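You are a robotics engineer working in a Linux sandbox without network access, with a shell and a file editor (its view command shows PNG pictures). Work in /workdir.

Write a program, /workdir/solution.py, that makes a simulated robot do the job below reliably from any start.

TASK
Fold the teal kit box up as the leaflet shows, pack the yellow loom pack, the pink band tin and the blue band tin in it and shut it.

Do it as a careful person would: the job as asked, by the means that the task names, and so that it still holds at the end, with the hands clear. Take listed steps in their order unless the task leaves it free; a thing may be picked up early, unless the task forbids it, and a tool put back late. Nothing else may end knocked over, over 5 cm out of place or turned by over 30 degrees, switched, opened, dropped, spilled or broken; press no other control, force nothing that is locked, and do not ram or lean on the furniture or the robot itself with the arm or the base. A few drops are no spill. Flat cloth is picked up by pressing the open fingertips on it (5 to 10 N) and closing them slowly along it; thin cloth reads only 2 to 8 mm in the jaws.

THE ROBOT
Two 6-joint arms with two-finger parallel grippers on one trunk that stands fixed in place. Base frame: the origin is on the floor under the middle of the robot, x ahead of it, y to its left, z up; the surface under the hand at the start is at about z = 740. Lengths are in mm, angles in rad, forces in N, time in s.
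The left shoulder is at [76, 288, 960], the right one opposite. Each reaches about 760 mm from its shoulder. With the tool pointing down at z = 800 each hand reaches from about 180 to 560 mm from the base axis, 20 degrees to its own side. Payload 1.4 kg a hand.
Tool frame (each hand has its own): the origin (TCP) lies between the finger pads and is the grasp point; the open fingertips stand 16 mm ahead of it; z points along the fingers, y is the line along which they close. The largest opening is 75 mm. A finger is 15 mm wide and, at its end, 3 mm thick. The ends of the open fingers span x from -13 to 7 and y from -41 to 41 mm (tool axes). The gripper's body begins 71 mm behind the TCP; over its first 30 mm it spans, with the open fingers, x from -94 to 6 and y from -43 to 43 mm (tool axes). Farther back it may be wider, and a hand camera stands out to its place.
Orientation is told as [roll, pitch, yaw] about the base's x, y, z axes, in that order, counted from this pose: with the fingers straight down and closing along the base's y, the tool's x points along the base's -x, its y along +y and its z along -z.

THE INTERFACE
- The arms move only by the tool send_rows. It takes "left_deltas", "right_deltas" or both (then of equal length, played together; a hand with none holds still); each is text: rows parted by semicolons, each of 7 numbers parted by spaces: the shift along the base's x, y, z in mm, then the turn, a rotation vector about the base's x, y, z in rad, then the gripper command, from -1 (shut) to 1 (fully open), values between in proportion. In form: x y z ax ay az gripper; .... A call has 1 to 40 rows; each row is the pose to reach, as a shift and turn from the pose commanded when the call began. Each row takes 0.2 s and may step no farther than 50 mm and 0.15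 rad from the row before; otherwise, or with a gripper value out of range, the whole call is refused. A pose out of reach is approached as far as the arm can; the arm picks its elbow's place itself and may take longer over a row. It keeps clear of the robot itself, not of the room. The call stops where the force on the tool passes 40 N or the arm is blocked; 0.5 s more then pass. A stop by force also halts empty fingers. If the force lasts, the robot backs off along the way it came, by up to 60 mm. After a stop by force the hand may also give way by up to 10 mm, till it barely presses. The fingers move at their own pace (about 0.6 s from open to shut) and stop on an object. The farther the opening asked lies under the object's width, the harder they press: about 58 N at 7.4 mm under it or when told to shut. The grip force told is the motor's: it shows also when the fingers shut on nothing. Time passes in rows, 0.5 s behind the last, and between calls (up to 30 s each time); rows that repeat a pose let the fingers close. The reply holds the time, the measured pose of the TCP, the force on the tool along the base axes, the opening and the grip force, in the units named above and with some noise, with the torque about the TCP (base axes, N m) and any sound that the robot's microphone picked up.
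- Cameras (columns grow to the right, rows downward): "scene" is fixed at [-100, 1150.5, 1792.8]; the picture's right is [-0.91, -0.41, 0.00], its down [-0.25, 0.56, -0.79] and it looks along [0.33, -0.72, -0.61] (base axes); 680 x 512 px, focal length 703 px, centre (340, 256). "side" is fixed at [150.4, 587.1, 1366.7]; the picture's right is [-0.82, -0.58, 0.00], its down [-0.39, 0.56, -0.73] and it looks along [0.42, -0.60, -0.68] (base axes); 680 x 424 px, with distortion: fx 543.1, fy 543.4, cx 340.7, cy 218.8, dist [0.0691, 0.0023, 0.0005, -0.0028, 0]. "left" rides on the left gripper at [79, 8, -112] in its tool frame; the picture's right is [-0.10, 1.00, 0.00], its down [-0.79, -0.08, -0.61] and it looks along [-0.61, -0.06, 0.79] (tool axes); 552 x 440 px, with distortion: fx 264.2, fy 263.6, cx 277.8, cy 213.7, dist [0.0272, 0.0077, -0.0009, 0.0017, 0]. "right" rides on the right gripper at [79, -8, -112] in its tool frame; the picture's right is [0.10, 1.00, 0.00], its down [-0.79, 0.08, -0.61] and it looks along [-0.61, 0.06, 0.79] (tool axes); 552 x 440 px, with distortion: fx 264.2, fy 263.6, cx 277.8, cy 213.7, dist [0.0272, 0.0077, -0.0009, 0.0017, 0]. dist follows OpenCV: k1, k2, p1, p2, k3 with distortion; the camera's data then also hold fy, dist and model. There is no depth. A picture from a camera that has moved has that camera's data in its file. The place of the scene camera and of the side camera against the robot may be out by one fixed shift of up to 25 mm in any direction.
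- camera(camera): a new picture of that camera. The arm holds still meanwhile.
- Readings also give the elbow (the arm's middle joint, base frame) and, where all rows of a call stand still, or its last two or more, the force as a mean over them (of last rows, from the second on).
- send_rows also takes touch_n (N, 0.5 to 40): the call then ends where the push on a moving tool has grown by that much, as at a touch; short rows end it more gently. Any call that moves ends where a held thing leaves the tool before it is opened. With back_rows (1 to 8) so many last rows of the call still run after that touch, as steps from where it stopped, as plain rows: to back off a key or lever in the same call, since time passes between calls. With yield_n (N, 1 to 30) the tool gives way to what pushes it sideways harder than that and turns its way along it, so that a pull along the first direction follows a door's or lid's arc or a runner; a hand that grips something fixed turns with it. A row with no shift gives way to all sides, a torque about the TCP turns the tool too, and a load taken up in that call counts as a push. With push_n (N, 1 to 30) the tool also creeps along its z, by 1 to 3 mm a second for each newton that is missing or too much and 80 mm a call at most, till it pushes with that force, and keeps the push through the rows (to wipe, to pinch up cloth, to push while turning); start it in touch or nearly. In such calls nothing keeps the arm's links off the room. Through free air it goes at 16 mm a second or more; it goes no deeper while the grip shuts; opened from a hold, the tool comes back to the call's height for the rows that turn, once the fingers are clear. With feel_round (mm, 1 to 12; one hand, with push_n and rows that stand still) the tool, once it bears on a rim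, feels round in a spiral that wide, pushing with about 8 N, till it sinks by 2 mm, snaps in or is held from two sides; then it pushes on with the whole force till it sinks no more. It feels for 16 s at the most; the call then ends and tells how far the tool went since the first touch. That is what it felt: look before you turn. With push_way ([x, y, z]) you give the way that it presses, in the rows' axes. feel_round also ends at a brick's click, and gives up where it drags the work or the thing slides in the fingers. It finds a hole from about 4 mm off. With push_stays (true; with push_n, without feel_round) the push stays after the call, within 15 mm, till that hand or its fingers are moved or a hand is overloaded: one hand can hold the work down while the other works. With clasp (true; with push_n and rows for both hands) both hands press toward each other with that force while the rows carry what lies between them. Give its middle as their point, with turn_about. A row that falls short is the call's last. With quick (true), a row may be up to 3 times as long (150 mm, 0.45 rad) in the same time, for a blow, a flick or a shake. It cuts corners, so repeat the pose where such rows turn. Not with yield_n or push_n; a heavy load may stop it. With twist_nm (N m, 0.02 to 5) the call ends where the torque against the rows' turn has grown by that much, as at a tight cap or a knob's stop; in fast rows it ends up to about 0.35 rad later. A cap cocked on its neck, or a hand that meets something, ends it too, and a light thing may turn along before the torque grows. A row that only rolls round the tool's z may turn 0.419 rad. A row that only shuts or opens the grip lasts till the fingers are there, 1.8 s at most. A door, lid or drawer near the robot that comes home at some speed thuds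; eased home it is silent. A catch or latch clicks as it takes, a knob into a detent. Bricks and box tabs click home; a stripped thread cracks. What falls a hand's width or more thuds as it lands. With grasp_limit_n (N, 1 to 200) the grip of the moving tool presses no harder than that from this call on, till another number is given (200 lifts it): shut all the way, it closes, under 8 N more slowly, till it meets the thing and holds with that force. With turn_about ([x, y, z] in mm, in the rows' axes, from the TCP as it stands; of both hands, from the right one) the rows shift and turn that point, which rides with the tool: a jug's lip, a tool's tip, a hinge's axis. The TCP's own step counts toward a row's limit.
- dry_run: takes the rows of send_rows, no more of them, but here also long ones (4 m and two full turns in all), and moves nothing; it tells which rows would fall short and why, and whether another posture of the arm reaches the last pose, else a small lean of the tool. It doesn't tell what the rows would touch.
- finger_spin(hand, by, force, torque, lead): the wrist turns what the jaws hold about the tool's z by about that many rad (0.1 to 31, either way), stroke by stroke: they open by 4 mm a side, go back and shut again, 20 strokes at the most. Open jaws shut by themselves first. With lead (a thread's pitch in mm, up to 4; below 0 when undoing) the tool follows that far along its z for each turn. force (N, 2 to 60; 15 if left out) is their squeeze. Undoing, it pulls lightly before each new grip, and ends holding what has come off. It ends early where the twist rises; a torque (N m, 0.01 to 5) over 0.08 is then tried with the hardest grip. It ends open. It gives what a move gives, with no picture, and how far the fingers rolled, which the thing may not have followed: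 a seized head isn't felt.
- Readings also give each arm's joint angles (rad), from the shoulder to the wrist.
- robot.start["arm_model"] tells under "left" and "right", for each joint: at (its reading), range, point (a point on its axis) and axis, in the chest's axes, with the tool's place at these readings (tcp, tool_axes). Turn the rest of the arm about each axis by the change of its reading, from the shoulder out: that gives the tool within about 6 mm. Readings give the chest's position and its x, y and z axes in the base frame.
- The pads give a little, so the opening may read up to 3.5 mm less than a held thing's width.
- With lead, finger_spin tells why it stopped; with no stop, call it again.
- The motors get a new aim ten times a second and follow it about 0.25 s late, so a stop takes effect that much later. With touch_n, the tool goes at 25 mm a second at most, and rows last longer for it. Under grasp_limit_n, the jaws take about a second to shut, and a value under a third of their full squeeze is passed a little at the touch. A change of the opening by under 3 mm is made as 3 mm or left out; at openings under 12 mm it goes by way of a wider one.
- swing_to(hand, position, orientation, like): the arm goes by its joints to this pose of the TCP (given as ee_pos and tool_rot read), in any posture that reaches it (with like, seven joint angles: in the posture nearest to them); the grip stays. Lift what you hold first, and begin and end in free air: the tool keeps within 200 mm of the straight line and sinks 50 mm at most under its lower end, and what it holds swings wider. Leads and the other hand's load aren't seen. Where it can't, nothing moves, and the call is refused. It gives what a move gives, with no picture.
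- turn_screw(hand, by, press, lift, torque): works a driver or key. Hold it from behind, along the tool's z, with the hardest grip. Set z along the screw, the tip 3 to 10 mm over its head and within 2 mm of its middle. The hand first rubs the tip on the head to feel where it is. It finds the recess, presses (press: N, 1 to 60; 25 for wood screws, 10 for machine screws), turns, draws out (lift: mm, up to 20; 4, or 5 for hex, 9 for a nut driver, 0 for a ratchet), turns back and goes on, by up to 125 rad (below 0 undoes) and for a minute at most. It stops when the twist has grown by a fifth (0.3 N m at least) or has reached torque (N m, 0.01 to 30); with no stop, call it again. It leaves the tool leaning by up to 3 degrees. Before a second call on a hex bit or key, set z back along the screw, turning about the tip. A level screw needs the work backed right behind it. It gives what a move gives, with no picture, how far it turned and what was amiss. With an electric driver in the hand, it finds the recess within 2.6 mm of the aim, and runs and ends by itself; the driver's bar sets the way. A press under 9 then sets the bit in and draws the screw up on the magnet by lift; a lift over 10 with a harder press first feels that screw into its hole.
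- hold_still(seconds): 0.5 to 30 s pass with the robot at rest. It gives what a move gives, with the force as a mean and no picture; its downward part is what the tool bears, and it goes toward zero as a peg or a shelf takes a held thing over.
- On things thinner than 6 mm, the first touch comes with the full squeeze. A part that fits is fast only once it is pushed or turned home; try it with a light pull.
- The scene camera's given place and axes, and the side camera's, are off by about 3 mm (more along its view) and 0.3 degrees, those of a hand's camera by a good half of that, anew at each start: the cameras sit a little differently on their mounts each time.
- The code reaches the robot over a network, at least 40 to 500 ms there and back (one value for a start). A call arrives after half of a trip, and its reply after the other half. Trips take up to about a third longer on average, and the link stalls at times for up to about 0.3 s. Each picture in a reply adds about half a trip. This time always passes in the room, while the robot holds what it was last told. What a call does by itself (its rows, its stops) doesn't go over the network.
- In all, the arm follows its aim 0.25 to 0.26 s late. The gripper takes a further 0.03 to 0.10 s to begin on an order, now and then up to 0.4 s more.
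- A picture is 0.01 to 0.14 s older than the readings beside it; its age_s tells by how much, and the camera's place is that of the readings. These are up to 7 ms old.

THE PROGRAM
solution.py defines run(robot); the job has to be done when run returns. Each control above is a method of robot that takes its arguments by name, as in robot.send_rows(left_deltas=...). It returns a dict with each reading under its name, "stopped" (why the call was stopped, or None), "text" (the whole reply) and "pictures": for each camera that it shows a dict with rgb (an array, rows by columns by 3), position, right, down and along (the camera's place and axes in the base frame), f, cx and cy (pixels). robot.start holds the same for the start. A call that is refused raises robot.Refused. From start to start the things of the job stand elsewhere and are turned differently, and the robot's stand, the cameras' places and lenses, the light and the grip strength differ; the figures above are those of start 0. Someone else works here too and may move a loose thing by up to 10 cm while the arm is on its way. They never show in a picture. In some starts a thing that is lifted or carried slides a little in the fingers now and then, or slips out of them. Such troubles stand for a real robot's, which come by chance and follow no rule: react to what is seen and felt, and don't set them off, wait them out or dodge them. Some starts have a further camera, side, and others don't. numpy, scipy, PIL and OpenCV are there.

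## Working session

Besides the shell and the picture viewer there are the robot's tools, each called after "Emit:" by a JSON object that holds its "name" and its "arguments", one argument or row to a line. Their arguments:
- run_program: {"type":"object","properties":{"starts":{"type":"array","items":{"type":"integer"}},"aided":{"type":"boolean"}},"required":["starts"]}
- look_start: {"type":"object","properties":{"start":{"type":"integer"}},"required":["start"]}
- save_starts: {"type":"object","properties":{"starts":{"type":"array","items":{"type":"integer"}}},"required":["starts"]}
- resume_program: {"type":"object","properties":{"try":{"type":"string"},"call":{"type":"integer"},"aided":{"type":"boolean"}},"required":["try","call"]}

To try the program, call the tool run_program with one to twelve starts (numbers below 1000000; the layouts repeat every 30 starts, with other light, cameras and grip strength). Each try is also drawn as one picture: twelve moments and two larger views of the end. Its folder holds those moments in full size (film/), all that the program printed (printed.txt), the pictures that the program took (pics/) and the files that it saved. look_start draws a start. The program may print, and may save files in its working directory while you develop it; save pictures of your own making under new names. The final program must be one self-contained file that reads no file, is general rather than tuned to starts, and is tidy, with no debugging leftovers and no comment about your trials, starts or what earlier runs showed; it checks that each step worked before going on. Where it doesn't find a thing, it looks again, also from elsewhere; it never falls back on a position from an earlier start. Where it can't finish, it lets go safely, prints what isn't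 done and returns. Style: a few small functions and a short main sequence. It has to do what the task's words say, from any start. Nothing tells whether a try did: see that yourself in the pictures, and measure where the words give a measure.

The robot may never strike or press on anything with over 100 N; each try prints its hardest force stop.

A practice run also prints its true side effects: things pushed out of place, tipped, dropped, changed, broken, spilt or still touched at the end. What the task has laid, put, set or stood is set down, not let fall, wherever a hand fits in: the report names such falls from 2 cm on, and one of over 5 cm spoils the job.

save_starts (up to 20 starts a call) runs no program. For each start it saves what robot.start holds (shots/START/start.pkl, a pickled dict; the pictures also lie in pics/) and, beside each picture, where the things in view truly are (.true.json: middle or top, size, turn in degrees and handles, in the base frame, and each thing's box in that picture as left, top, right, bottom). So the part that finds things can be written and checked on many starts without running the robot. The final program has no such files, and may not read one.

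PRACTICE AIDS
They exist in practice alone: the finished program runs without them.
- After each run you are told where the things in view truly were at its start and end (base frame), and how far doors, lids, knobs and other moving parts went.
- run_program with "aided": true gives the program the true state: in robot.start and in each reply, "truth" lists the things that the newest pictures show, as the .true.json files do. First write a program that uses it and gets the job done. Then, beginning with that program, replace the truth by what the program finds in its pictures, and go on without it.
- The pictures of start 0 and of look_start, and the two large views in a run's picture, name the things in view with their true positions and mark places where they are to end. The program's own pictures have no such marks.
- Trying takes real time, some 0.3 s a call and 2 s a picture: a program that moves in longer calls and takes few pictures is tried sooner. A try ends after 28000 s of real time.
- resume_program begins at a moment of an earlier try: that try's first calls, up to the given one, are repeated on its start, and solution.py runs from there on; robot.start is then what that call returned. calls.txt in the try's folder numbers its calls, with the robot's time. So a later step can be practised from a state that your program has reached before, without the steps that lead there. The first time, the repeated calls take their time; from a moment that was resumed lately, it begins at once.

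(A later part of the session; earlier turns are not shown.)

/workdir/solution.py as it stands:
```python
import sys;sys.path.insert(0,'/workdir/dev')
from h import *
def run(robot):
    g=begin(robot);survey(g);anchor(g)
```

```bash
cd /workdir; cat src/b_see.py; cat src/c_survey.py
```

```text
# ---------------------------------------------------------------- the box's shape

def symmetric(half):
    return half + [(-x, y) for x, y in reversed(half)]


def blank_panels():
    """For each panel of the flat blank: its parent, a point of its crease, its way out, its rim."""
    panels = {
        "floor": (None, (0, 0), (0, 1), symmetric([(85.7, -51), (85.7, 51)])),
        "front": ("floor", (0, -51), (0, -1), symmetric([(7.5, -94), (10.5, -101.2), (83.3, -101.2), (83.3, -51)])),
        "back": ("floor", (0, 51), (0, 1), symmetric([(83.3, 51), (83.3, 100), (77.2, 101)])),
        "lid": ("back", (0, 101), (0, 1), symmetric([(77.2, 101), (77.2, 200.6)])),
        "tuck": ("lid", (0, 200.6), (0, 1), symmetric([(72, 200.6), (72, 228), (65.6, 241.5), (52, 245.8)]))}
    ear = [(83.3, 53), (129.8, 56.7), (129.8, 83.8), (105, 98.3), (83.3, 99.6)]
    wing = [(77.2, 103.5), (86, 106), (96.4, 113), (107.5, 127), (118.5, 146), (118.5, 182), (77.2, 196.5)]
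    for side in NAME:
        for name, parent, rim in (
                ("front ear", "front", [(x, -y) for x, y in ear]), ("back ear", "back", ear), ("wing", "lid", wing),
                ("outer", "floor", [(85.7, -52.6), (135.7, -52.6), (135.7, 52.6), (85.7, 52.6)]),
                ("top", ("outer", side), [(135.7, -48.8), (140.4, -48.6), (140.4, 48.6), (135.7, 48.8)]),
                ("inner", ("top", side), [(140.4, -48.6), (189, -45.7), (189, 45.7), (140.4, 48.6)])):
            rim = [(side * x, y) for x, y in rim]
            panels[name, side] = parent, rim[0], (side, 0), rim
    return panels


def rim_samples(rim, spacing=3.0):
    """Points along a rim, each with the rim's direction and its outward normal."""
    rim = np.array(rim, float)
    sense = np.sign(cv2.contourArea(rim.astype(np.float32), True))
    for a, b in zip(rim, np.roll(rim, -1, 0)):
        along = (b - a) / norm(b - a)
        for t in np.linspace(0, 1, int(norm(b - a) / spacing) + 2)[:-1]:
            yield [*(a + t * (b - a)), 0], [*along, 0], [sense * along[1], -sense * along[0], 0]


PANELS = blank_panels()
RIMS = [np.array(list(rim_samples(panel[3]))) for panel in PANELS.values()]
OWNER = np.concatenate([np.full(len(rim), i) for i, rim in enumerate(RIMS)])
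SAMPLES = np.concatenate(RIMS)


def panel_frames(folds):
    frames = {None: shift(z=CARD / 2)}
    for name, (parent, crease, way, _) in PANELS.items():
        turn = np.radians(folds.get(name, 0)) * np.array([way[1], -way[0], 0])
        frames[name] = frames[parent] @ shift(*crease) @ pose(turn) @ shift(*np.negative(crease))
    return np.array([frames[name] for name in PANELS])


def placed(frames, owner, points):
    return np.einsum("nij,nj->ni", frames[owner, :3, :3], points) + frames[owner, :3, 3]


# ---------------------------------------------------------------- seeing the box

class View:
    """A picture with its camera. `card` is 1 on teal, -1 on the light table and 0 where unsure."""

    def __init__(self, picture):
        self.rgb = picture["rgb"].astype(np.float32)
        axes = np.array([picture["right"], picture["down"], picture["along"]]).T
        self.pose = pose(Rotation.from_matrix(axes).as_rotvec(), picture["position"])
        self.focal = np.array([picture["f"], picture.get("fy", picture["f"])])
        self.centre = np.array([picture["cx"], picture["cy"]])
        self.lens = picture.get("dist", np.zeros(5))
        smooth = cv2.GaussianBlur(self.rgb, (0, 0), 0.8) + 6
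        cyan = smooth[..., 1:].mean(2)
        self.teal = (cyan - smooth[..., 0]) / (cyan + smooth[..., 0])
        light = np.clip((smooth[..., 0] - 70) / 25, 0, 1)
        self.card = np.clip((self.teal - 0.15) / 0.08, -light, 1)

    def project(self, points, camera=None):
        local = apply(inv(self.pose if camera is None else camera), points)
        depth = np.maximum(local[..., 2], 1)
        x, y = np.clip(local[..., 0] / depth, -3, 3), np.clip(local[..., 1] / depth, -3, 3)
        k1, k2, p1, p2, k3 = self.lens
        r = x * x + y * y
        gain = 1 + r * (k1 + r * (k2 + r * k3))
        return np.stack([x * gain + 2 * p1 * x * y + p2 * (r + 2 * x * x),
                         y * gain + 2 * p2 * x * y + p1 * (r + 2 * y * y)], -1) * self.focal + self.centre


def pick(image, pixels, outside=0.0):
    return map_coordinates(image, [pixels[..., 1], pixels[..., 0]], order=1, cval=outside)


def outline(view, box, folds):
    """The box's silhouette: for each point its panel, its place on that, its pixel and normal."""
    frames = box @ panel_frames(folds)
    point, along, outward = SAMPLES[:, 0], SAMPLES[:, 1], SAMPLES[:, 2]
    at, ahead, beyond, above = (view.project(placed(frames, OWNER, point + d)) for d in (0, along, outward, (0, 0, 1)))
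    normal = (ahead - at)[:, ::-1] * (1, -1)
    normal /= norm(normal, axis=1)[:, None] + 1e-9
    normal *= np.sign(((beyond - at) * normal).sum(1))[:, None]
    face = np.sign(((above - at) * normal).sum(1))[:, None] * CARD / 2
    mask = np.zeros(view.card.shape, np.uint8)
    for index in range(len(PANELS)):
        cv2.fillPoly(mask, [np.int32(at[OWNER == index] * 8)], 1, shift=3)
    at = at + face * (above - at)
    keep = np.all([pick(mask, at + d * normal, 1) == 0 for d in (2.5, 5)], 0)
    return OWNER[keep], (point + face * (0, 0, 1))[keep], at[keep], normal[keep]


def agreement(view, box, folds):
    """How many points of the silhouette have card inside and table outside, less those reversed."""
    _, _, at, normal = outline(view, box, folds)
    return (pick(view.card, at - 3 * normal) - pick(view.card, at + 3 * normal)).sum() / 2


def search(view, box, folds, reach, turn):
    """The best pose of the box on the table within so many mm and degrees of the given one."""
    while reach > 3:
        owner, points, at, normal = outline(view, box, folds)
        if len(owner) < 20:
            break
        some = np.linspace(0, len(owner) - 1, 150).astype(int)
        points = placed(panel_frames(folds), owner[some], points[some])
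        count = 21 if reach > 40 else 9
        gap = 2 * reach / (count - 1) * view.focal[0] / norm(view.pose[:3, 3] - box[:3, 3])
        card = cv2.GaussianBlur(view.card, (0, 0), max(gap / 2.5, 1))
        steps = np.linspace(-reach, reach, count)
        ways = np.array([(x, y, 0) for x in steps for y in steps])
        best = []
        for angle in np.linspace(-turn, turn, count):
            pixels = view.project(apply(box @ rz(angle), points) + ways[:, None])
            across = normal[some] * max(gap * 0.6, 2.5)
            score = (pick(card, pixels - across) - pick(card, pixels + across)).sum(1)
            best.append((score.max(), angle, ways[score.argmax()]))
        _, angle, way = max(best, key=lambda each: each[0])
        box = shift(*way) @ box @ rz(angle)
        reach, turn = reach * 2.5 / (count - 1), turn * 3 / (count - 1)
    return box


def edges(view, at, normal, span):
    """Where the picture changes from card to table within `span` pixels of each point."""
    steps = np.arange(-span - 3, span + 3.1, 0.5)
    line = at[:, None] + steps[:, None] * normal[:, None]
    teal, red = pick(view.teal, line, np.nan), pick(view.rgb[..., 0], line, np.nan)
    valid = (teal[:, :-12] - teal[:, 12:] > 0.15) & (red[:, 12:] > red[:, :-12] * 1.6 + 10) & (red[:, 12:] > 70)
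    strength = np.nan_to_num(valid * (red[:, 7:-5] - red[:, 5:-7]))
    best = strength.argmax(1)
    ramp = np.take_along_axis(red, best[:, None] + np.arange(13), 1)
    low, high = ramp[:, :2].mean(1)[:, None], ramp[:, -2:].mean(1)[:, None]
    offset = steps[best] + 6.05 - 0.5 * np.clip((ramp - low) / (high - low + 1e-6), 0, 1).sum(1)
    return at + np.nan_to_num(offset)[:, None] * normal, (strength.max(1) > 8) & np.isfinite(offset)


def refine(view, box, folds, loose=(), camera_spread=(0.004, 1.2), box_spread=20.0):
    """Fits the camera's pose, the box's pose and the loose folds to the edges in the picture.
    Returns them with the number of edge points that agree."""
    spread = np.r_[np.repeat(camera_spread, 3), box_spread, box_spread, box_spread / 2, [15] * len(loose)]
    start, scaled, agreeing = view.pose, np.zeros(len(spread)), 0

    def state(scaled):
        x = scaled * spread
        angles = {**folds, **{name: folds.get(name, 0) + d for name, d in zip(loose, x[9:])}}
        return start @ pose(x[:3], x[3:6]), box @ shift(x[6], x[7]) @ rz(x[8]), angles

    for span in (12, 7, 4, 2):
        view.pose, *shape = state(scaled)
        owner, points, at, normal = outline(view, *shape)
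        target, found = edges(view, at, normal, span)
        if found.sum() < 25:
            agreeing = 0
            break
        owner, points, target, normal = owner[found], points[found], target[found], normal[found]

        def misfit(scaled):
            camera, place, angles = state(scaled)
            pixels = view.project(placed(place @ panel_frames(angles), owner, points), camera)
            off, soft = ((pixels - target) * normal).sum(1), max(span / 5, 0.5)
            return np.r_[np.sign(off) * np.sqrt(np.log1p((off / soft) ** 2)) * 0.4, scaled]

        fit = least_squares(misfit, scaled, method="lm", max_nfev=12 * len(scaled))
        scaled, agreeing = fit.x, int((np.abs(fit.fun[:len(owner)]) < 0.55).sum())
    view.pose = start
    return (*state(scaled), agreeing)


# ---------------------------------------------------------------- finding the blank

def spot(x, y, turn=0):
    """A box frame at a place on the table, turned by so much from facing the robot."""
    return shift(x, y, TABLE) @ rz(turn - 90)


def seen_from(rig, side, frame):
    """Turns hand poses in another box frame into poses in the present one."""
    flip = np.diag([side, 1, 1, 1.0])
    return flip @ inv(rig.box) @ frame @ flip


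def stand_aside(rig, *sides):
    keys = {}
    for side in sides:
        frame = spot(330, np.clip(rig.box[1, 3], 0, 200))
        keys[side] = [(seen_from(rig, side, frame) @ hand(260, -20, 170, 30, 5, 15), None, FREE)]
    rig.together(keys, step=40, wait=0)


def find_blank(rig):
    """The blank's rough pose, from the pictures at the start or else from new ones."""
    views = [View(picture) for picture in rig.robot.start["pictures"].values()]
    rig.box = spot(360, 130)
    for again in (False, True):
        if again:
            stand_aside(rig, LEFT, RIGHT)
            views = [rig.view(name) for name in rig.robot.start["pictures"]]
        found = [(search(view, rig.box, {}, 240, 60), view) for view in views]
        box, view = max(found, key=lambda each: agreement(each[1], each[0], {}))
        if agreement(view, box, {}) > 220:
            rig.box = box
            return
    raise Trouble("the flat box was not found")


def calibrate(rig, side):
    """Looks at the blank from several postures to learn where the hand truly is."""
    arm = rig.arms[side]
    frame = spot(np.clip(rig.box[0, 3] + 40, 365, 400), np.clip(rig.box[1, 3], 40, 160))
    for x, y, z, *turns in ((30, -30, 120, 0, 0, 15), (90, -20, 85, -10, 40, 5), (30, 0, 70, 10, 0, 28),
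                            (60, -20, 110, 45, -10, 15), (110, 10, 80, 50, 25, 22), (130, 30, 110, 90, 10, 10),
                            (100, 0, 70, 90, 38, 10), (70, 20, 70, 70, 15, -8)):
        rig.move(side, (seen_from(rig, side, frame) @ hand(x, y, z, *turns), 30), step=35, wait=2)
        view = rig.view(side)
        view.pose = rig.box @ inv(search(view, rig.box, {}, 40 if arm.sightings else 90, 10)) @ view.pose
        camera, _, _, agreeing = refine(view, rig.box, {}, camera_spread=(0.05, 15), box_spread=0.01)
        if agreeing > 110:
            arm.learn(view.mount, camera)
    stand_aside(rig, side)
    if len(arm.sightings) < 5:
        raise Trouble(f"the {arm.name} hand's camera does not show the box well enough")


def survey(rig):
    find_blank(rig)
    stand_aside(rig, LEFT, RIGHT)
    for side in NAME:
        calibrate(rig, side)
```

```bash
cd /workdir; cat dev/h.py dev/lib.py dev/fk.py dev/show.py
```

```text
"""development harness: logging, saved states, kinematic fake"""
import pickle,glob,os,sys,atexit
import lib
from lib import *
import boxm,body,util,kin
SH={'front':'fw','back':'bw','lid':'l','tuck':'tf'}
for s,c in((-1,'l'),(1,'r')): SH.update({(n,s):c+k for n,k in(('front ear','fe'),('back ear','be'),('wing','lw'),('outer','ow'),('top','wt'),('inner','iw'))})
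LONG={v:k for k,v in SH.items()}
class Proxy:
    def __init__(s,robot): s.r=robot;s.start=robot.start;s.Refused=robot.Refused;s.n=0;s.truth={};s.A={};s.note(robot.start)
    def note(s,r):
        s.A={}
        for t in r.get('truth') or []:
            s.truth[t['name']]=t
            if 'now' in t: s.A[''.join(w[0] for w in t['name'][13:].split())]=t['now']
    def __getattr__(s,k):
        def f(**a):
            r=getattr(s.r,k)(**a);s.n+=1;s.last=r
            if k=='camera': s.note(r)
            else:
                odd=[l for l in r['text'].split('\n') if l.strip() and not l.startswith(('left_','right_','chest','clock','left joints','right joints','stops so far'))]
                if odd: print('   !',s.n,' / '.join(odd)[:220])
            return r
        return f
def save(g):
    if not FAKE: pickle.dump(({k:v for k,v in vars(g).items() if k!='robot'},g.robot.n,g.robot.truth),open(f'st{g.robot.n}.pkl','wb'))
FAKE=bool(os.environ.get('FAKE'))
class Dev(Rig):
    def together(g,*a,**k):
        save(g);Rig.together(g,*a,**k);save(g)
    def view(g,c):
        save(g);v=Rig.view(g,c);save(g)
        if not FAKE and c in NAME: pickle.dump((v.pose,g.box,g.folds,g.robot.last.get('truth'),g.robot.last['pictures']),open(f'v{g.robot.n}.pkl','wb'))
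        return v
def load(state):
    return pickle.load(open(glob.glob(f'/workdir/runs/{state[0]:03d}*'+(f'start{state[2]}' if len(state)>2 else ''))[0]+f'/st{state[1]}.pkl','rb'))
def begin(robot,state=None):
    p=Proxy(robot)
    if state: g=Dev.__new__(Dev);d,p.n,p.truth=load(state);vars(g).update(d);g.robot=p
    else: g=Dev(p)
    if FAKE: robot.attach(g,state)
    return g
def felt(g,s):
    a=g.arms[s];e=(a.solve(a.command,a.q)[0]-a.q-a.trim)*a.STIFFNESS-a.drift*a.FRICTION;SG=np.array([.4,.6,.7,.06,.06,.05])
    return g.box[:3,:3].T@np.linalg.lstsq(a.levers(a.q)/SG[:,None],e/SG,rcond=None)[0]*(s,1,1)
def say(g,s,msg=''):
    if not FAKE: print(f'[{g.robot.n}]',msg,NAME[s][0],'aim',g.aim(s)[:3,3],'at',g.tip(s)[:3,3],'F',felt(g,s),'w',g.arms[s].opening)
def true_box(g):
    B=util.boxT(g.robot.truth['teal kit box']);B[2,3]-=1;return B
def anchor(g): g.world=g.box@inv(true_box(g))
def report(g,only=None):
    if FAKE: return
    T=inv(g.box)@getattr(g,'world',np.eye(4))@true_box(g)
    print(f'[{g.robot.n}] box',T[:3,3].round(),round(heading(T)),'tilt',g.robot.truth['teal kit box']['tilt'],' '.join(f'{k}={v:.0f}' for k,v in sorted(g.robot.A.items()) if abs(v)>2.5 and (only is None or k in only.split())))
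def see(g,*cs,only=None):
    A={}
    for c in cs or ('side',): g.view(c);A.update(g.robot.A)
    g.robot.A=A;report(g,only)
class Fake:
    class Refused(Exception): pass
    def __init__(s,n):
        s.start=util.start(n);s.n=n;s.t=0;s.start['truth']=list(util.truth(n).values());s.g=None
        s.mount={k:inv(kin.read(s.start,k))@View(s.start['pictures'][k]).pose for k in NAME.values()}
        s.K={k:kin.Kin(s.start['arm_model'][k]) for k in NAME.values()};s.worst={}
    def attach(s,g,state):
        s.g=g;s.T={a.name:a.command for a in g.arms.values()};s.q={a.name:a.q for a in g.arms.values()};s.w={a.name:a.width for a in g.arms.values()}
        lib.Arm.lag=lambda *a:0;lib.Arm.learn=lambda a,*b:a.sightings.append(0)
        for a in g.arms.values(): s.T[a.name]=a.command=a.planned=a.chain(a.goal)[0];s.q[a.name]=a.goal
    def out(s):
        o=dict(stopped=None,text='clock click')
        for h in NAME.values():
            j=np.zeros(7);j[kin.JI]=s.q[h]
            o.update({h+'_ee_pos':s.T[h][:3,3],h+'_tool_rot':Rotation.from_matrix(s.T[h][:3,:3]@kin.R0).as_euler('xyz'),h+'_joint angles':j,h+'_grip_width':max(s.w[h],getattr(s,'pinch',1.2))})
        return o
    def send_rows(s,**k):
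        g=s.g;R={h:np.array([r.split() for r in k[h+'_deltas'].split(';')],float) for h in NAME.values() if h+'_deltas' in k};C=dict(s.T);m=[999]*4;hit={}
        for i in range(len(next(iter(R.values())))):
            s.t+=.2
            for h in R:
                r=R[h][i];T=pose(r[3:6])@C[h];T[:3,3]=C[h][:3,3]+r[:3];a=g.arms[LEFT if h=='left' else RIGHT]
                assert steps(T,s.T[h],50,.15)==1 and abs(r[6])<=1
                s.T[h]=T;s.q[h]=a.solve(T,s.q[h])[0];s.w[h]=(r[6]+1)*37.5;m[3]=min(m[3],np.degrees(s.K[h].margin(s.q[h]).min()))
                if os.environ.get('HIT'):
                    for kk,d in boxm.near(inv(g.box)@a.tcp(s.q[h]),s.w[h],-a.side,{SH[n]:v for n,v in g.folds.items()},('floor',)).items():
                        if kk[1][0]!='f' or os.environ['HIT']=='2': hit[(h[0],)+kk]=min(hit.get((h[0],)+kk,99),d)
            S=[body.spheres(s.K[a.name],s.q[a.name]+a.error[:6],s.w[a.name],-a.side) for a in g.arms.values()]
            m[:3]=np.minimum(m[:3],[body.gap(*S),min(map(body.beam,S)),min((a[22:,2]-a[22:,3]).min() for a in S)-740])
        s.t+=.7;f=sys._getframe()
        while f and not(f.f_code.co_filename.endswith('.py') and ('/src/' in f.f_code.co_filename and 'a_core' not in f.f_code.co_filename or 'solution' in f.f_code.co_filename)): f=f.f_back
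        where=f'{f.f_code.co_name}:{f.f_lineno}'
        bad=' '.join(f'{n}{v:.0f}' for n,v,l in zip(('arms','beam','table','joint'),m,(25,18,8,4)) if v<l)+''.join(f" {'/'.join(k)}:{d:.0f}" for k,d in hit.items())
        if bad: s.worst[where+'lr'[list(R)[0]=='right']]=bad
        return s.out()
    def camera(s,camera):
        g=s.g;p=dict(s.start['pictures'][camera]);v=View(p)
        if camera in s.T:
            a=g.arms[LEFT if camera=='left' else RIGHT];T=s.T[camera]@s.mount[camera];p.update(position=T[:3,3],right=T[:3,0],down=T[:3,1],along=T[:3,2]);v.pose=a.camera(s.q[camera],s.mount[camera])
        im=np.full(p['rgb'].shape,200,np.uint8);at=v.project(placed(g.box@panel_frames(g.folds),OWNER,SAMPLES[:,0]))
        for i in range(len(PANELS)): cv2.fillPoly(im,[np.int32(at[OWNER==i]*8)],(30,110,115),shift=3)
        p['rgb']=cv2.GaussianBlur(im,(0,0),.7);return dict(pictures={camera:p},text='')
    def hold_still(s,seconds): return s.out()
import glob as _g
for _f in sorted(_g.glob('/workdir/src/[a-y]_*.py')): exec(compile(open(_f).read(),_f,'exec'))
np.set_printoptions(precision=1,suppress=True,linewidth=200)
"""python3 dev/fk.py 0,1,2 : kinematic check of solution.py"""
import os,sys,runpy,traceback;os.environ['FAKE']='1';sys.path.insert(0,'/workdir/dev')
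from h import *
os.makedirs('/tmp/fk',exist_ok=True);os.chdir('/tmp/fk')
for n in (range(30) if sys.argv[1]=='all' else eval('['+sys.argv[1]+']')):
    r=Fake(n)
    try: runpy.run_path(sys.argv[2] if len(sys.argv)>2 else '/workdir/solution.py')['run'](r);e='ok'
    except Trouble as x: e='FAIL '+str(x)+' '+' '.join(f'{t.name}:{t.lineno}' for t in traceback.extract_tb(x.__traceback__) if ('/src/' in t.filename and 'a_core' not in t.filename) or 'solution' in t.filename)
    print(n,e,round(r.t),'s',*[f'| {k} {v}' for k,v in r.worst.items()],flush=True)
import sys;sys.path.insert(0,'/workdir/dev')
from util import *
import os
run=sorted(glob.glob('/workdir/runs/*'))[-1] if len(sys.argv)<2 or sys.argv[1]=='-' else glob.glob(f'/workdir/runs/{sys.argv[1]}*')[0]
pat=sys.argv[2] if len(sys.argv)>2 else ''
sl=sys.argv[3] if len(sys.argv)>3 else ':'
fs=[f for f in sorted(glob.glob(run+'/pics/*.png')) if any(p in os.path.basename(f) for p in pat.split(',')) and not os.path.basename(f).startswith('000')]
fs=eval(f'fs[{sl}]');fs=fs if isinstance(fs,list) else [fs]
ims=[]
for f in fs:
    p=loadpic(f);im=p['rgb']
    if p['f']<300: im=im[::-1,::-1][100:].copy()
    else:
        c=proj(p,camT(p),np.array(eval(os.environ.get('C','[345,20,770]')),float));d=np.linalg.norm(p['position']-[345,20,770]);r=int(p['f']/d*float(os.environ.get('R',210)))
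        im=cv2.resize(cv2.getRectSubPix(im,(2*r,int(2*r*340/552)),tuple(map(float,c))),(552,340),interpolation=cv2.INTER_CUBIC)
    cv2.putText(im,os.path.basename(f)[:-4],(3,14),0,.5,(255,255,0),1);ims.append(im)
n=int(sys.argv[4]) if len(sys.argv)>4 else 3
montage(ims,n,'/workdir/pics/a.png',float(sys.argv[5]) if len(sys.argv)>5 else .85);print(run,len(fs))
```

```bash
cd /workdir; cat dev/steps.py
```

```text
from rig1 import *
HN={-1:'left',1:'right'}
O=[0,0,0]
def rx(a): return mk(rv([np.radians(a),0,0]),[0,0,0])
def ry(a): return mk(rv([0,np.radians(a),0]),[0,0,0])
def rz(a): return mk(rv([0,0,np.radians(a)]),[0,0,0])
def park(s): return P(s*230,-20,170,s*30,10,s*15)
def lean(s,x,y,z,pitch=38,yaw=85): return P(x,y,z,s*yaw,pitch,0)
def grip(w): return w/37.5-1
def isfake(g): return getattr(type(g.robot),'fake',0)
def setup(g):
    g.play({HN[s]:g.path(HN[s],[P(s*260,0,190,s*20,0,0)],40) for s in HN})
    for s in HN:
        g.calibrate(HN[s],[P(s*40,40,130,0,10,0),P(s*90,20,100,s*60,25,0),P(s*60,-10,80,s*10,10,s*35)]);g.go(HN[s],park(s),mm=40)
def low(T,w=0): return -min((T[:3,:3]@[x,y,0])[2] for x in(-5,6) for y in(-3-w/2,3+w/2))
def keys(g,h,K,mm=12,hold=1,**o):
    """K: list of (pose, width or None, force or None)"""
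    Ts=[];W=[];F=[];A=g.aim[h];w=(g.g[h]+1)*37.5;f=g.F[h]
    for k in K:
        T,w2,f2=(list(k)+[None,None])[:3] if isinstance(k,tuple) else (k,None,None)
        w2=w if w2 is None else w2;f2=f if f2 is None else np.array(f2,float)
        n=max(len(interp(A,T,mm,.1)),int(abs(w2-w)/13)+1,int(np.linalg.norm(f2-f)/2.6)+1);d=lg(T[:3,:3]@A[:3,:3].T)
        for j in range(1,n+1):
            Ts.append(mk(rv(d*j/n)@A[:3,:3],A[:3,3]+(T[:3,3]-A[:3,3])*j/n));W.append(grip(w+(w2-w)*j/n));F.append(f+(f2-f)*j/n)
        A,w,f=T,w2,f2
    return g.play({h:Ts+[Ts[-1]]*hold},grips={h:W},forces={h:F},**o)
def will(g,skip='',**a):
    g.skip=skip.split()
    if isfake(g): g.__dict__.setdefault('S',{}).update(a)
def Q(x,y,z,yaw=0,lx=0,ly=0):
    """yaw 0: camera toward the front wall, yaw>0: toward +x; the hand's body leans toward +x by lx and +y by ly"""
    return mk(rv(np.radians([-ly,lx,0]))@P(0,0,0,yaw)[:3,:3],[x,y,z])
def chain(a,b,r):
    e=lambda t:np.array([np.cos(np.radians(t)),np.sin(np.radians(t))]);return np.array([85.7,.75])+50*e(a)+4.7*e(a+b/2)+r*e(a+b)
def hold2(g,s,x,y,w,yaw,lx,ly=0,f=20):
    h=HN[s];c=lambda z:Q(x,y,z,s*yaw,s*lx,ly);z=1.5+low(c(0),w);will(g,'floor row riw rwt low liw lwt')
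    keys(g,h,[(c(z+60)@sh(0,0,-30),w,O),c(z+10)],25,0);keys(g,h,[(c(z),None,[0,0,-3]),(c(z),None,[0,0,-f])],4);g.say(h,'hold')
def unhold(g,s):
    h=HN[s];will(g,'floor row riw rwt low liw lwt');keys(g,h,[(g.aim[h],None,O),g.shifted(h,[0,0,60])@sh(0,0,-40)],30,0)
def letgo(g,h,*then):
    A=g.aim[h];keys(g,h,[(A,None,O),(A,g.r[h+'_grip_width']+18),A,A@sh(0,0,-55),*then],20,0)
def front(g,s=-1,w=36,x=-10):
    h=HN[s];c=lambda y,z,r:sh(x,y,z)@rx(r)@lean(s,0,0,0,20,90)@sh(0,-s*w/2)
    keys(g,h,[(c(-112,70,15),w,O)],30,0);keys(g,h,[c(-108,6,18)],20,0)
    e=lambda t,o=13:c(-51-50*np.cos(np.radians(t))+o*.3,50*np.sin(np.radians(t))-o*.95,18)
    a=lambda t,r,l:c(-51-r*np.cos(np.radians(t)),r*np.sin(np.radians(t))+1,l)
    keys(g,h,[(e(24),None,[0,1,0]),(e(35),None,[0,1.5,0]),e(48),e(60),e(72),(a(90,38,15),None,[0,2,0])],7);g.say(h);g.see(h)
    keys(g,h,[(a(110,38,12),None,[0,2.5,-1]),(a(130,38,8),None,[0,2.5,-2.5])],7);g.say(h);g.see(h)
    keys(g,h,[(a(145,38,8),None,[0,2.5,-6])],7);g.say(h);g.see(h)
    keys(g,h,[(a(154,38,8),None,[0,2.5,-10])],7);g.say(h);g.see(h)
    keys(g,h,[(a(140,38,8),None,[0,1,-2]),(a(120,38,8),None,O),a(100,38,10),a(75,38,15),c(-66,80,15)],10);g.see(h,'scene')
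def ear(g,s,t,flat=True,wmin=6,ln=45):
    h=HN[s];n='lr'[s>0]+'fb'[t>0]+'e';will(g,n+' '+n[1]+'w')
    p=lambda x,y,w=0,z=22:(Q(s*x,t*(y+w/2),z,-s*90,s*ln,0),w)
    if flat: keys(g,h,[p(170,95,0,60),p(114,95),p(116,55),p(114,36),p(108,26)],12,0)
    else: keys(g,h,[p(150,26,45,50)],20,0)
    keys(g,h,[p(106,26,45),p(61,26,45)],10);g.see(h)
    keys(g,h,[p(61,51.5-wmin,wmin)],6,2);g.say(h,'ear');g.see(h)
    keys(g,h,[p(61,26,45),p(110,26,45),p(150,26,45,50)],12);g.see(h);will(g,**{n:88})
def roll(g,s,o,pitch=35):
    h=HN[s];A=g.aim[o];I=lambda x,z,r,w=0,f=0,fz=0,y=0:(sh(s*x,y,z)@ry(s*r)@P(0,0,0,0,pitch,0)@sh(0,-s*w/2),w,[-s*f,0,fz])
    J=lambda x,z,r,w=0,f=0,fz=0,y=0:(sh(s*x,y,z)@ry(s*r)@P(0,0,0,0,pitch,0)@sh(0,s*w/2),w,[-s*f,0,fz])
    will(g,'low lwt liw row rwt riw fw lfe rfe')
    keys(g,h,[I(215,60,35),I(205,8,45)],25,0)
    keys(g,o,[(A,None,O),sh(-s*85,0,6)@ry(-s*5)@sh(s*85)@A],8);g.see(h)
    keys(g,h,[I(178,7,45)],10,0)
    keys(g,o,[A,(A,None,[0,0,-15])],8);g.see(h)
    c=lambda a,b,r=30:chain(a,b,r)
    keys(g,h,[I(165,25,45),I(*c(30,18),45,0,.5,.5),I(*c(50,28),42,0,1),I(*c(70,35),35,0,1.3)],12);g.say(h);g.see(h)
    keys(g,h,[I(*c(88,45),30,20,1.5,-.5),I(*c(91,70),30,42,1,-1.5),I(53,50,30,42,.5,-2),I(55,35,20,36,0,-2),I(64,24,8,24,0,-1.5)],10);g.say(h);g.see(h)
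    keys(g,h,[J(87,22,-3,17,0,0),J(87,22,4,12,0,.5),J(86.5,22,12,0,0,.5)],6,2);g.say(h);g.see(h)
    keys(g,h,[J(84,22,0,0,0,-2)],6,2);g.say(h);g.see(h)
    letgo(g,o,Q(-s*200,-10,110,0,-s*15,-15))
    keys(g,h,[J(84,22,-15,0,0,-4)],6,2);g.say(h);g.see(h)
    keys(g,h,[J(92,22,-15,24,0,0),J(94,22,0,24)],6,2);g.say(h);g.see(h)
def slide(g,s,D):
    h=HN[s];keys(g,h,[(g.aim[h],None,O),sh(0,0,3)@g.aim[h],sh(0,0,3)@D@g.aim[h],D@g.aim[h],(D@g.aim[h],None,[0,0,-15])],10,2);g.say(h,'slide');g.see(h);g.rebase(g.B@D if isfake(g) else None)
def crease(g,s,c,u,n,R,name,wmin=0,depth=22,out=True):
    """c on the hinge, u toward the flap's edge, n the way it folds"""
    h=HN[s];c,u,n=map(np.array,(c,u,n));will(g,name)
    p=lambda a,b,w=0,back=0:(mk(R,c+a*u+(b-w/2)*n)@sh(0,0,-back),w)
    keys(g,h,[p(45,-30,0,50),p(28,-25),p(30,-4),p(28,15),p(23,25)],12,0);g.see(h)
    keys(g,h,[p(21,25,45),p(-depth,25,45)],10);g.see(h)
    keys(g,h,[p(-depth,wmin-.5,wmin)],6,2);g.say(h,name);g.see(h)
    if out: keys(g,h,[p(-depth,25,45),p(25,25,45),p(35,25,45,50)],12);g.see(h)
    return p
def wing(g,s,top=150,pitch=30,z=115):
    h=HN[s];n='lr'[s>0]+'lw';will(g,n)
    p=lambda a:sh(s*77.2,51,z)@rz(-s*a)@P(s*26,0,0,s*90,pitch,0)
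    keys(g,h,[(p(0)@sh(0,0,-70),45,O),p(0),(p(0),0)],20,2);g.say(h);g.see(h)
    keys(g,h,[p(a) for a in np.linspace(0,90,5)[1:]],12);g.say(h);g.see(h)
    keys(g,h,[p(a) for a in np.linspace(90,top,4)[1:]],12);g.say(h);g.see(h)
    keys(g,h,[p(a) for a in np.linspace(top,82,4)[1:]]+[(p(82),30),p(82)@sh(0,0,-60)],12);g.see(h);will(g,**{n:80})
def press(g,s,f=16):
    h=HN[s];p=lambda z:Q(s*83,0,z+1,s*90,s*38,0);will(g,'row rwt riw low lwt liw')
    keys(g,h,[(p(110),25,O),p(58)],20,0);keys(g,h,[(p(53),None,[0,0,-3]),(p(53),None,[0,0,-f])],4);g.say(h)
def unpress(g,s):
    h=HN[s];keys(g,h,[(g.aim[h],None,O),g.shifted(h,[0,0,25]),Q(s*180,-10,170,s*90,s*30,0)],20,0)
def grab(g,s,x=50,ln=38,f=15):
    h=HN[s];G=Q(s*x,-51,33,s*90,s*ln,0);will(g,'fw')
    keys(g,h,[(sh(0,0,40)@G@sh(0,0,-30),30,O),G@sh(0,0,-35),G,(G,0),G,(G,None,[0,0,-f])],20,1);g.say(h,'grab')
def vee(g,s,wmin=5):
    h=HN[s];n='lr'[s>0]+'lw';will(g,n+' l');R=Q(0,0,0,s*90,s*45,0)[:3,:3]
    p=lambda a,b,w=0,back=0:(mk(R,[s*(77.2+a),51-(b-w/2),105])@sh(0,0,-back),w)
    keys(g,h,[p(50,25,45,20),p(25,25,45),p(-22,25,45)],12);g.see(h)
    keys(g,h,[p(-22,wmin-.5,wmin)],6,2);g.say(h,n);g.see(h)
    keys(g,h,[p(-22,25,45),p(25,25,45),p(50,25,45,20)],12);g.see(h);will(g,**{n:90})
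def Lid(th): return sh(0,51,50.75)@rx(th)
def Tuck(th,ph): return Lid(th)@sh(0,0,99.6)@rx(ph)
def tuck(g,s,x=42,beta=90,alpha=50):
    h=HN[s];will(g,'tf');p=lambda th,ph:Tuck(th,ph)@Q(s*x,0,24,s*90,s*20,0)
    keys(g,h,[(sh(s*110,0,0)@p(0,28),70,O),p(0,28),(p(0,28),0)],20,2);g.say(h);g.see(h)
    keys(g,h,[p(-beta*t,28+(beta+alpha-28)*t) for t in np.linspace(0,1,8)[1:]],12);g.say(h);g.see('scene')
    keys(g,h,[p(-beta+(beta-45)*t,(beta+alpha)*(1-t)+72*t) for t in np.linspace(0,1,4)[1:]]+[(p(-45,72),30),p(-45,72)@sh(0,0,-50)],12);g.see('scene',h);will(g,tf=72,l=-45)
def pack(g,c,yaw,w,G,x,y,turn):
    h='right';will(g,'');A=inv(g.B)@sh(c[0],c[1],748)@rz(yaw)@sh(0,0,8)@G;B=sh(x,y,1.5+8)@rz(turn)@G;up=sh(0,0,90)
    keys(g,h,[(up@A,w+24,O),sh(0,0,25)@A],30,0);g.settle(h);keys(g,h,[A],8);g.say(h);keys(g,h,[(A,0)],hold=5,grasp_limit_n=10);g.say(h,g.r[h+'_finger_force'])
    keys(g,h,[up@A],20,3);print(g.r.get(h+'_mean force'));keys(g,h,[up@B,sh(0,0,45)@B],30);g.settle(h);keys(g,h,[sh(0,0,8)@B,(B,None,[0,0,-2])],8);g.say(h)
    keys(g,h,[(B,w+9,O),B,B,up@B],15,0,grasp_limit_n=200);g.off[h]=np.zeros(3);g.see(h)
def corner(g,s,th,w,lam=25,x=15,d=24):
    R=rx(lam)@Q(0,0,0,s*90,s*15,0)
    c=(Lid(th)@[s*x,1,99.6,1])[:3];t=c-d*rx(max(th,lam))[:3,2]
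    return (sh(*t)@sh(*(rx(lam)[:3,1]*-w/2))@R,w)
def shut(g,s):
    h=HN[s];will(g,'l tf');c=lambda *a,**k:corner(g,s,*a,**k)
    keys(g,h,[(sh(s*110,0,0)@c(-54,75)[0]@sh(0,0,-85),75,O),c(-54,75)[0]@sh(0,0,-85),c(-54,75)],25,0);g.see(h)
    keys(g,h,[c(t,75) for t in range(-40,21,10)],12);g.say(h);g.see('scene')
    keys(g,h,[c(t,75) for t in range(30,51,10)],12);g.say(h);g.see('scene')
    keys(g,h,[c(55,50),c(57,27)],8);g.say(h);g.see('scene')
    keys(g,h,[c(65,27),c(73,29)],8);g.say(h);g.see('scene')
    keys(g,h,[c(75,50),c(80,60,d=30),c(85,60,d=30)],8);g.say(h);g.see('scene')
    keys(g,h,[(c(90,60,d=30)[0],None,[0,0,-3])],8);g.say(h);g.see('scene')
    keys(g,h,[(c(90,60,d=30)[0],None,[0,0,-12])],8);g.say(h);g.see('scene')
    keys(g,h,[(g.aim[h],None,O),sh(0,0,30)@g.aim[h],sh(s*120,0,90)@g.aim[h]],15);g.see('scene')
def corner(g,s,th,w,lam=25,x=32,d=26,gap=0):
    R=rx(lam)@Q(0,0,0,s*90,s*22,0)
    c=(Lid(th)@[s*x,1,99.6,1])[:3];t=c-d*rx(max(th,lam))[:3,2]
    return (sh(*t)@sh(*(rx(lam)[:3,1]*(gap-w/2)))@R,w)
def shut(g,s):
    h=HN[s];will(g,'l tf');c=lambda *a,**k:corner(g,s,*a,**k);A=c(-44,75,d=15,gap=14)[0]
    keys(g,h,[(sh(s*70,0,0)@A@sh(0,0,-85),75,O),A@sh(0,0,-85),A],25,0);g.see(h)
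    keys(g,h,[c(t,75,d=12) for t in range(-40,1,10)],12);g.say(h);g.see('scene')
    letgo(g,HN[-s],Q(-s*200,-30,130,-s*60,-s*20,-10));g.see('scene')
    keys(g,h,[c(t,75,d=12+t*.55) for t in range(5,26,5)],12);g.say(h);g.see('scene')
    keys(g,h,[c(t,75) for t in range(30,51,10)],12);g.say(h);g.see('scene')
    keys(g,h,[c(55,50),c(57,27)],8);g.say(h);g.see('scene')
    keys(g,h,[c(65,27),c(73,29)],8);g.say(h);g.see('scene')
    keys(g,h,[c(75,50),c(80,60,d=30),c(85,60,d=30)],8);g.say(h);g.see('scene')
def shut(g,s,x=32):
    h=HN[s];will(g,'l tf');R=Q(0,0,0,s*90,s*22,0)
    def t(th,ph,w=32,lam=20,r=27): return (sh(*(Tuck(th,ph)@[s*x,1,r,1])[:3])@rx(lam)@sh(0,w/2+1.5)@R,w)
    def v(th,ph,r=25):
        a=(180-ph)/2;w=2*r*np.sin(np.radians(a))+3*np.cos(np.radians(a));return (Lid(th)@sh(s*x,0,99.6)@rx(-a)@sh(0,0,-r*np.cos(np.radians(a)))@R,w)
    A=t(-58,70)[0]
    keys(g,h,[(sh(s*70,0,0)@A@sh(0,0,-65),32,O),A@sh(0,0,-65),A],25,0);g.see(h)
    keys(g,h,[t(-44,72),t(-30,78),t(-15,83),t(0,88),t(10,95)],12);g.say(h);g.see('scene')
    keys(g,h,[t(18,105),t(23,120),t(25,135,26,18,30)],8);g.say(h);g.see('scene')
    keys(g,h,[v(25,170)],8,2);g.say(h);g.see('scene')
    letgo(g,HN[-s],Q(-s*200,-30,130,-s*60,-s*20,-10));g.see('scene')
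    keys(g,h,[v(35,170),v(48,150),v(58,125)],10);g.say(h);g.see('scene')
    keys(g,h,[v(66,115),v(74,105)],8);g.say(h);g.see('scene')
def grab(g,s,x=50,ln=38,f=15,z=33):
    h=HN[s];G=Q(s*x,-51,z,s*90,s*ln,0);will(g,'fw')
    keys(g,h,[(sh(0,0,40)@G@sh(0,0,-30),30,O),G@sh(0,0,-35),G,(G,0),G,(G,None,[0,0,-f])],20,1);g.say(h,'grab')
def shut2(g,s,x=32):
    h=HN[s];will(g,'l tf');A=g.aim[h]
    keys(g,h,[(A,g.r[h+'_grip_width']+14),A@sh(0,0,-35)],8);g.say(h);g.see('scene')
    p=lambda z:Q(s*10,-35,z,s*90,s*10,0)
    keys(g,h,[(p(110),0),p(75)],12);g.say(h);g.see('scene')
    keys(g,h,[(p(56),None,[0,0,-3])],6);g.say(h);g.see('scene')
    keys(g,h,[(p(53),None,[0,0,-12])],6);g.say(h);g.see('scene')
    keys(g,h,[(p(53),None,O),p(100),sh(s*120,0,0)@p(140)],15);g.see('scene')
    g.robot.hold_still(seconds=5);g.n+=1;g.see('scene')
def shut2(g,s,x=32):
    h=HN[s];will(g,'l tf');R=Q(0,0,0,s*90,s*22,0)
    def t(th,w,lam,r=75): return (sh(*(Lid(th)@[s*x,1,r,1])[:3])@rx(lam)@sh(0,-w/2)@R,w)
    keys(g,h,[t(74,48,15),t(76,54,12)],6);g.say(h);g.see('scene')
    keys(g,h,[t(84,54,12)],6);g.say(h);g.see('scene')
    keys(g,h,[(t(90,54,12)[0],None,[0,0,-3])],6);g.say(h);g.see('scene')
    keys(g,h,[(t(90,54,12)[0],None,[0,0,-10])],6);g.say(h);g.see('scene')
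    keys(g,h,[(t(90,54,12)[0],None,O),sh(0,0,20)@g.aim[h],sh(s*100,0,90)@g.aim[h]],12);g.see('scene')
    g.robot.hold_still(seconds=5);g.n+=1;g.see('scene')
def shut1(g,s,x=32):
    h=HN[s];will(g,'l tf');R=Q(0,0,0,s*90,s*22,0)
    def v(th,ph,r=25):
        a=(180-ph)/2;w=2*r*np.sin(np.radians(a))+3*np.cos(np.radians(a));return (Lid(th)@sh(s*x,0,99.6)@rx(-a)@sh(0,0,-r*np.cos(np.radians(a)))@R,w)
    keys(g,h,[v(28,108)],8,2);g.say(h);g.see('scene')
    letgo(g,HN[-s],Q(-s*200,-30,130,-s*60,-s*20,-10));g.see('scene')
    keys(g,h,[v(38,110),v(48,112),v(58,112)],10);g.say(h);g.see('scene')
    keys(g,h,[v(66,112),v(74,105)],8);g.say(h);g.see('scene')
def shut1(g,s,x=32):
    h=HN[s];will(g,'l tf');R=Q(0,0,0,s*90,s*22,0)
    def v(th,ph,r=27,r2=None):
        a=(180-ph)/2;w=2*r*np.sin(np.radians(a))+3*np.cos(np.radians(a));return (Lid(th)@sh(s*x,0,99.6)@rx(-a)@sh(0,0,-(r2 or r)*np.cos(np.radians(a)))@R,w)
    keys(g,h,[v(22,88,r2=32),v(26,100,r2=32),v(28,128,r2=30)],8,2);g.say(h);g.see('scene')
    letgo(g,HN[-s],Q(-s*200,-30,130,-s*60,-s*20,-10));g.see('scene')
    keys(g,h,[v(38,128),v(48,128),v(58,128)],10);g.say(h);g.see('scene')
    keys(g,h,[v(66,125),v(71,120)],8);g.say(h);g.see('scene')
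def shut2(g,s,x=32):
    h=HN[s];will(g,'l tf');R=Q(0,0,0,s*90,s*22,0)
    def t(th,w,lam,r=73): return (sh(*(Lid(th)@[s*x,1,r,1])[:3])@rx(lam)@sh(0,-w/2)@R,w)
    keys(g,h,[t(73,48,15),t(76,54,12)],6);g.say(h);g.see('scene')
    keys(g,h,[t(84,54,12)],6);g.say(h);g.see('scene')
    keys(g,h,[(t(90,54,12)[0],None,[0,0,-3])],6);g.say(h);g.see('scene')
    keys(g,h,[(t(90,54,12)[0],None,[0,0,-10])],6);g.say(h);g.see('scene')
    keys(g,h,[(t(90,54,12)[0],None,O),t(80,54,12),t(60,54,12),sh(0,0,40)@t(60,54,12)[0],sh(s*100,0,60)@t(60,54,12)[0]],12);g.see('scene')
    g.robot.hold_still(seconds=5);g.n+=1;g.see('scene')
def shut1(g,s,x=32):
    h=HN[s];will(g,'l tf');R=Q(0,0,0,s*90,s*22,0)
    def v(th,ph,r=25,r2=None,lam=18):
        a=(180-ph)/2;w=2*r*np.sin(np.radians(a))+3*np.cos(np.radians(a));T=Lid(th)@sh(s*x,0,99.6)@rx(-a)@sh(0,0,-(r2 or r)*np.cos(np.radians(a)));return (T@rx(max(0,lam-th+a))@R,w)
    keys(g,h,[v(32,130,r2=27)],8,2);g.say(h);g.see('scene')
    letgo(g,HN[-s],Q(-s*200,-30,130,-s*60,-s*20,-10));g.see('scene')
    keys(g,h,[v(40,130),v(48,130),v(58,130)],10);g.say(h);g.see('scene')
    keys(g,h,[v(66,125),v(71,120)],8);g.say(h);g.see('scene')
```

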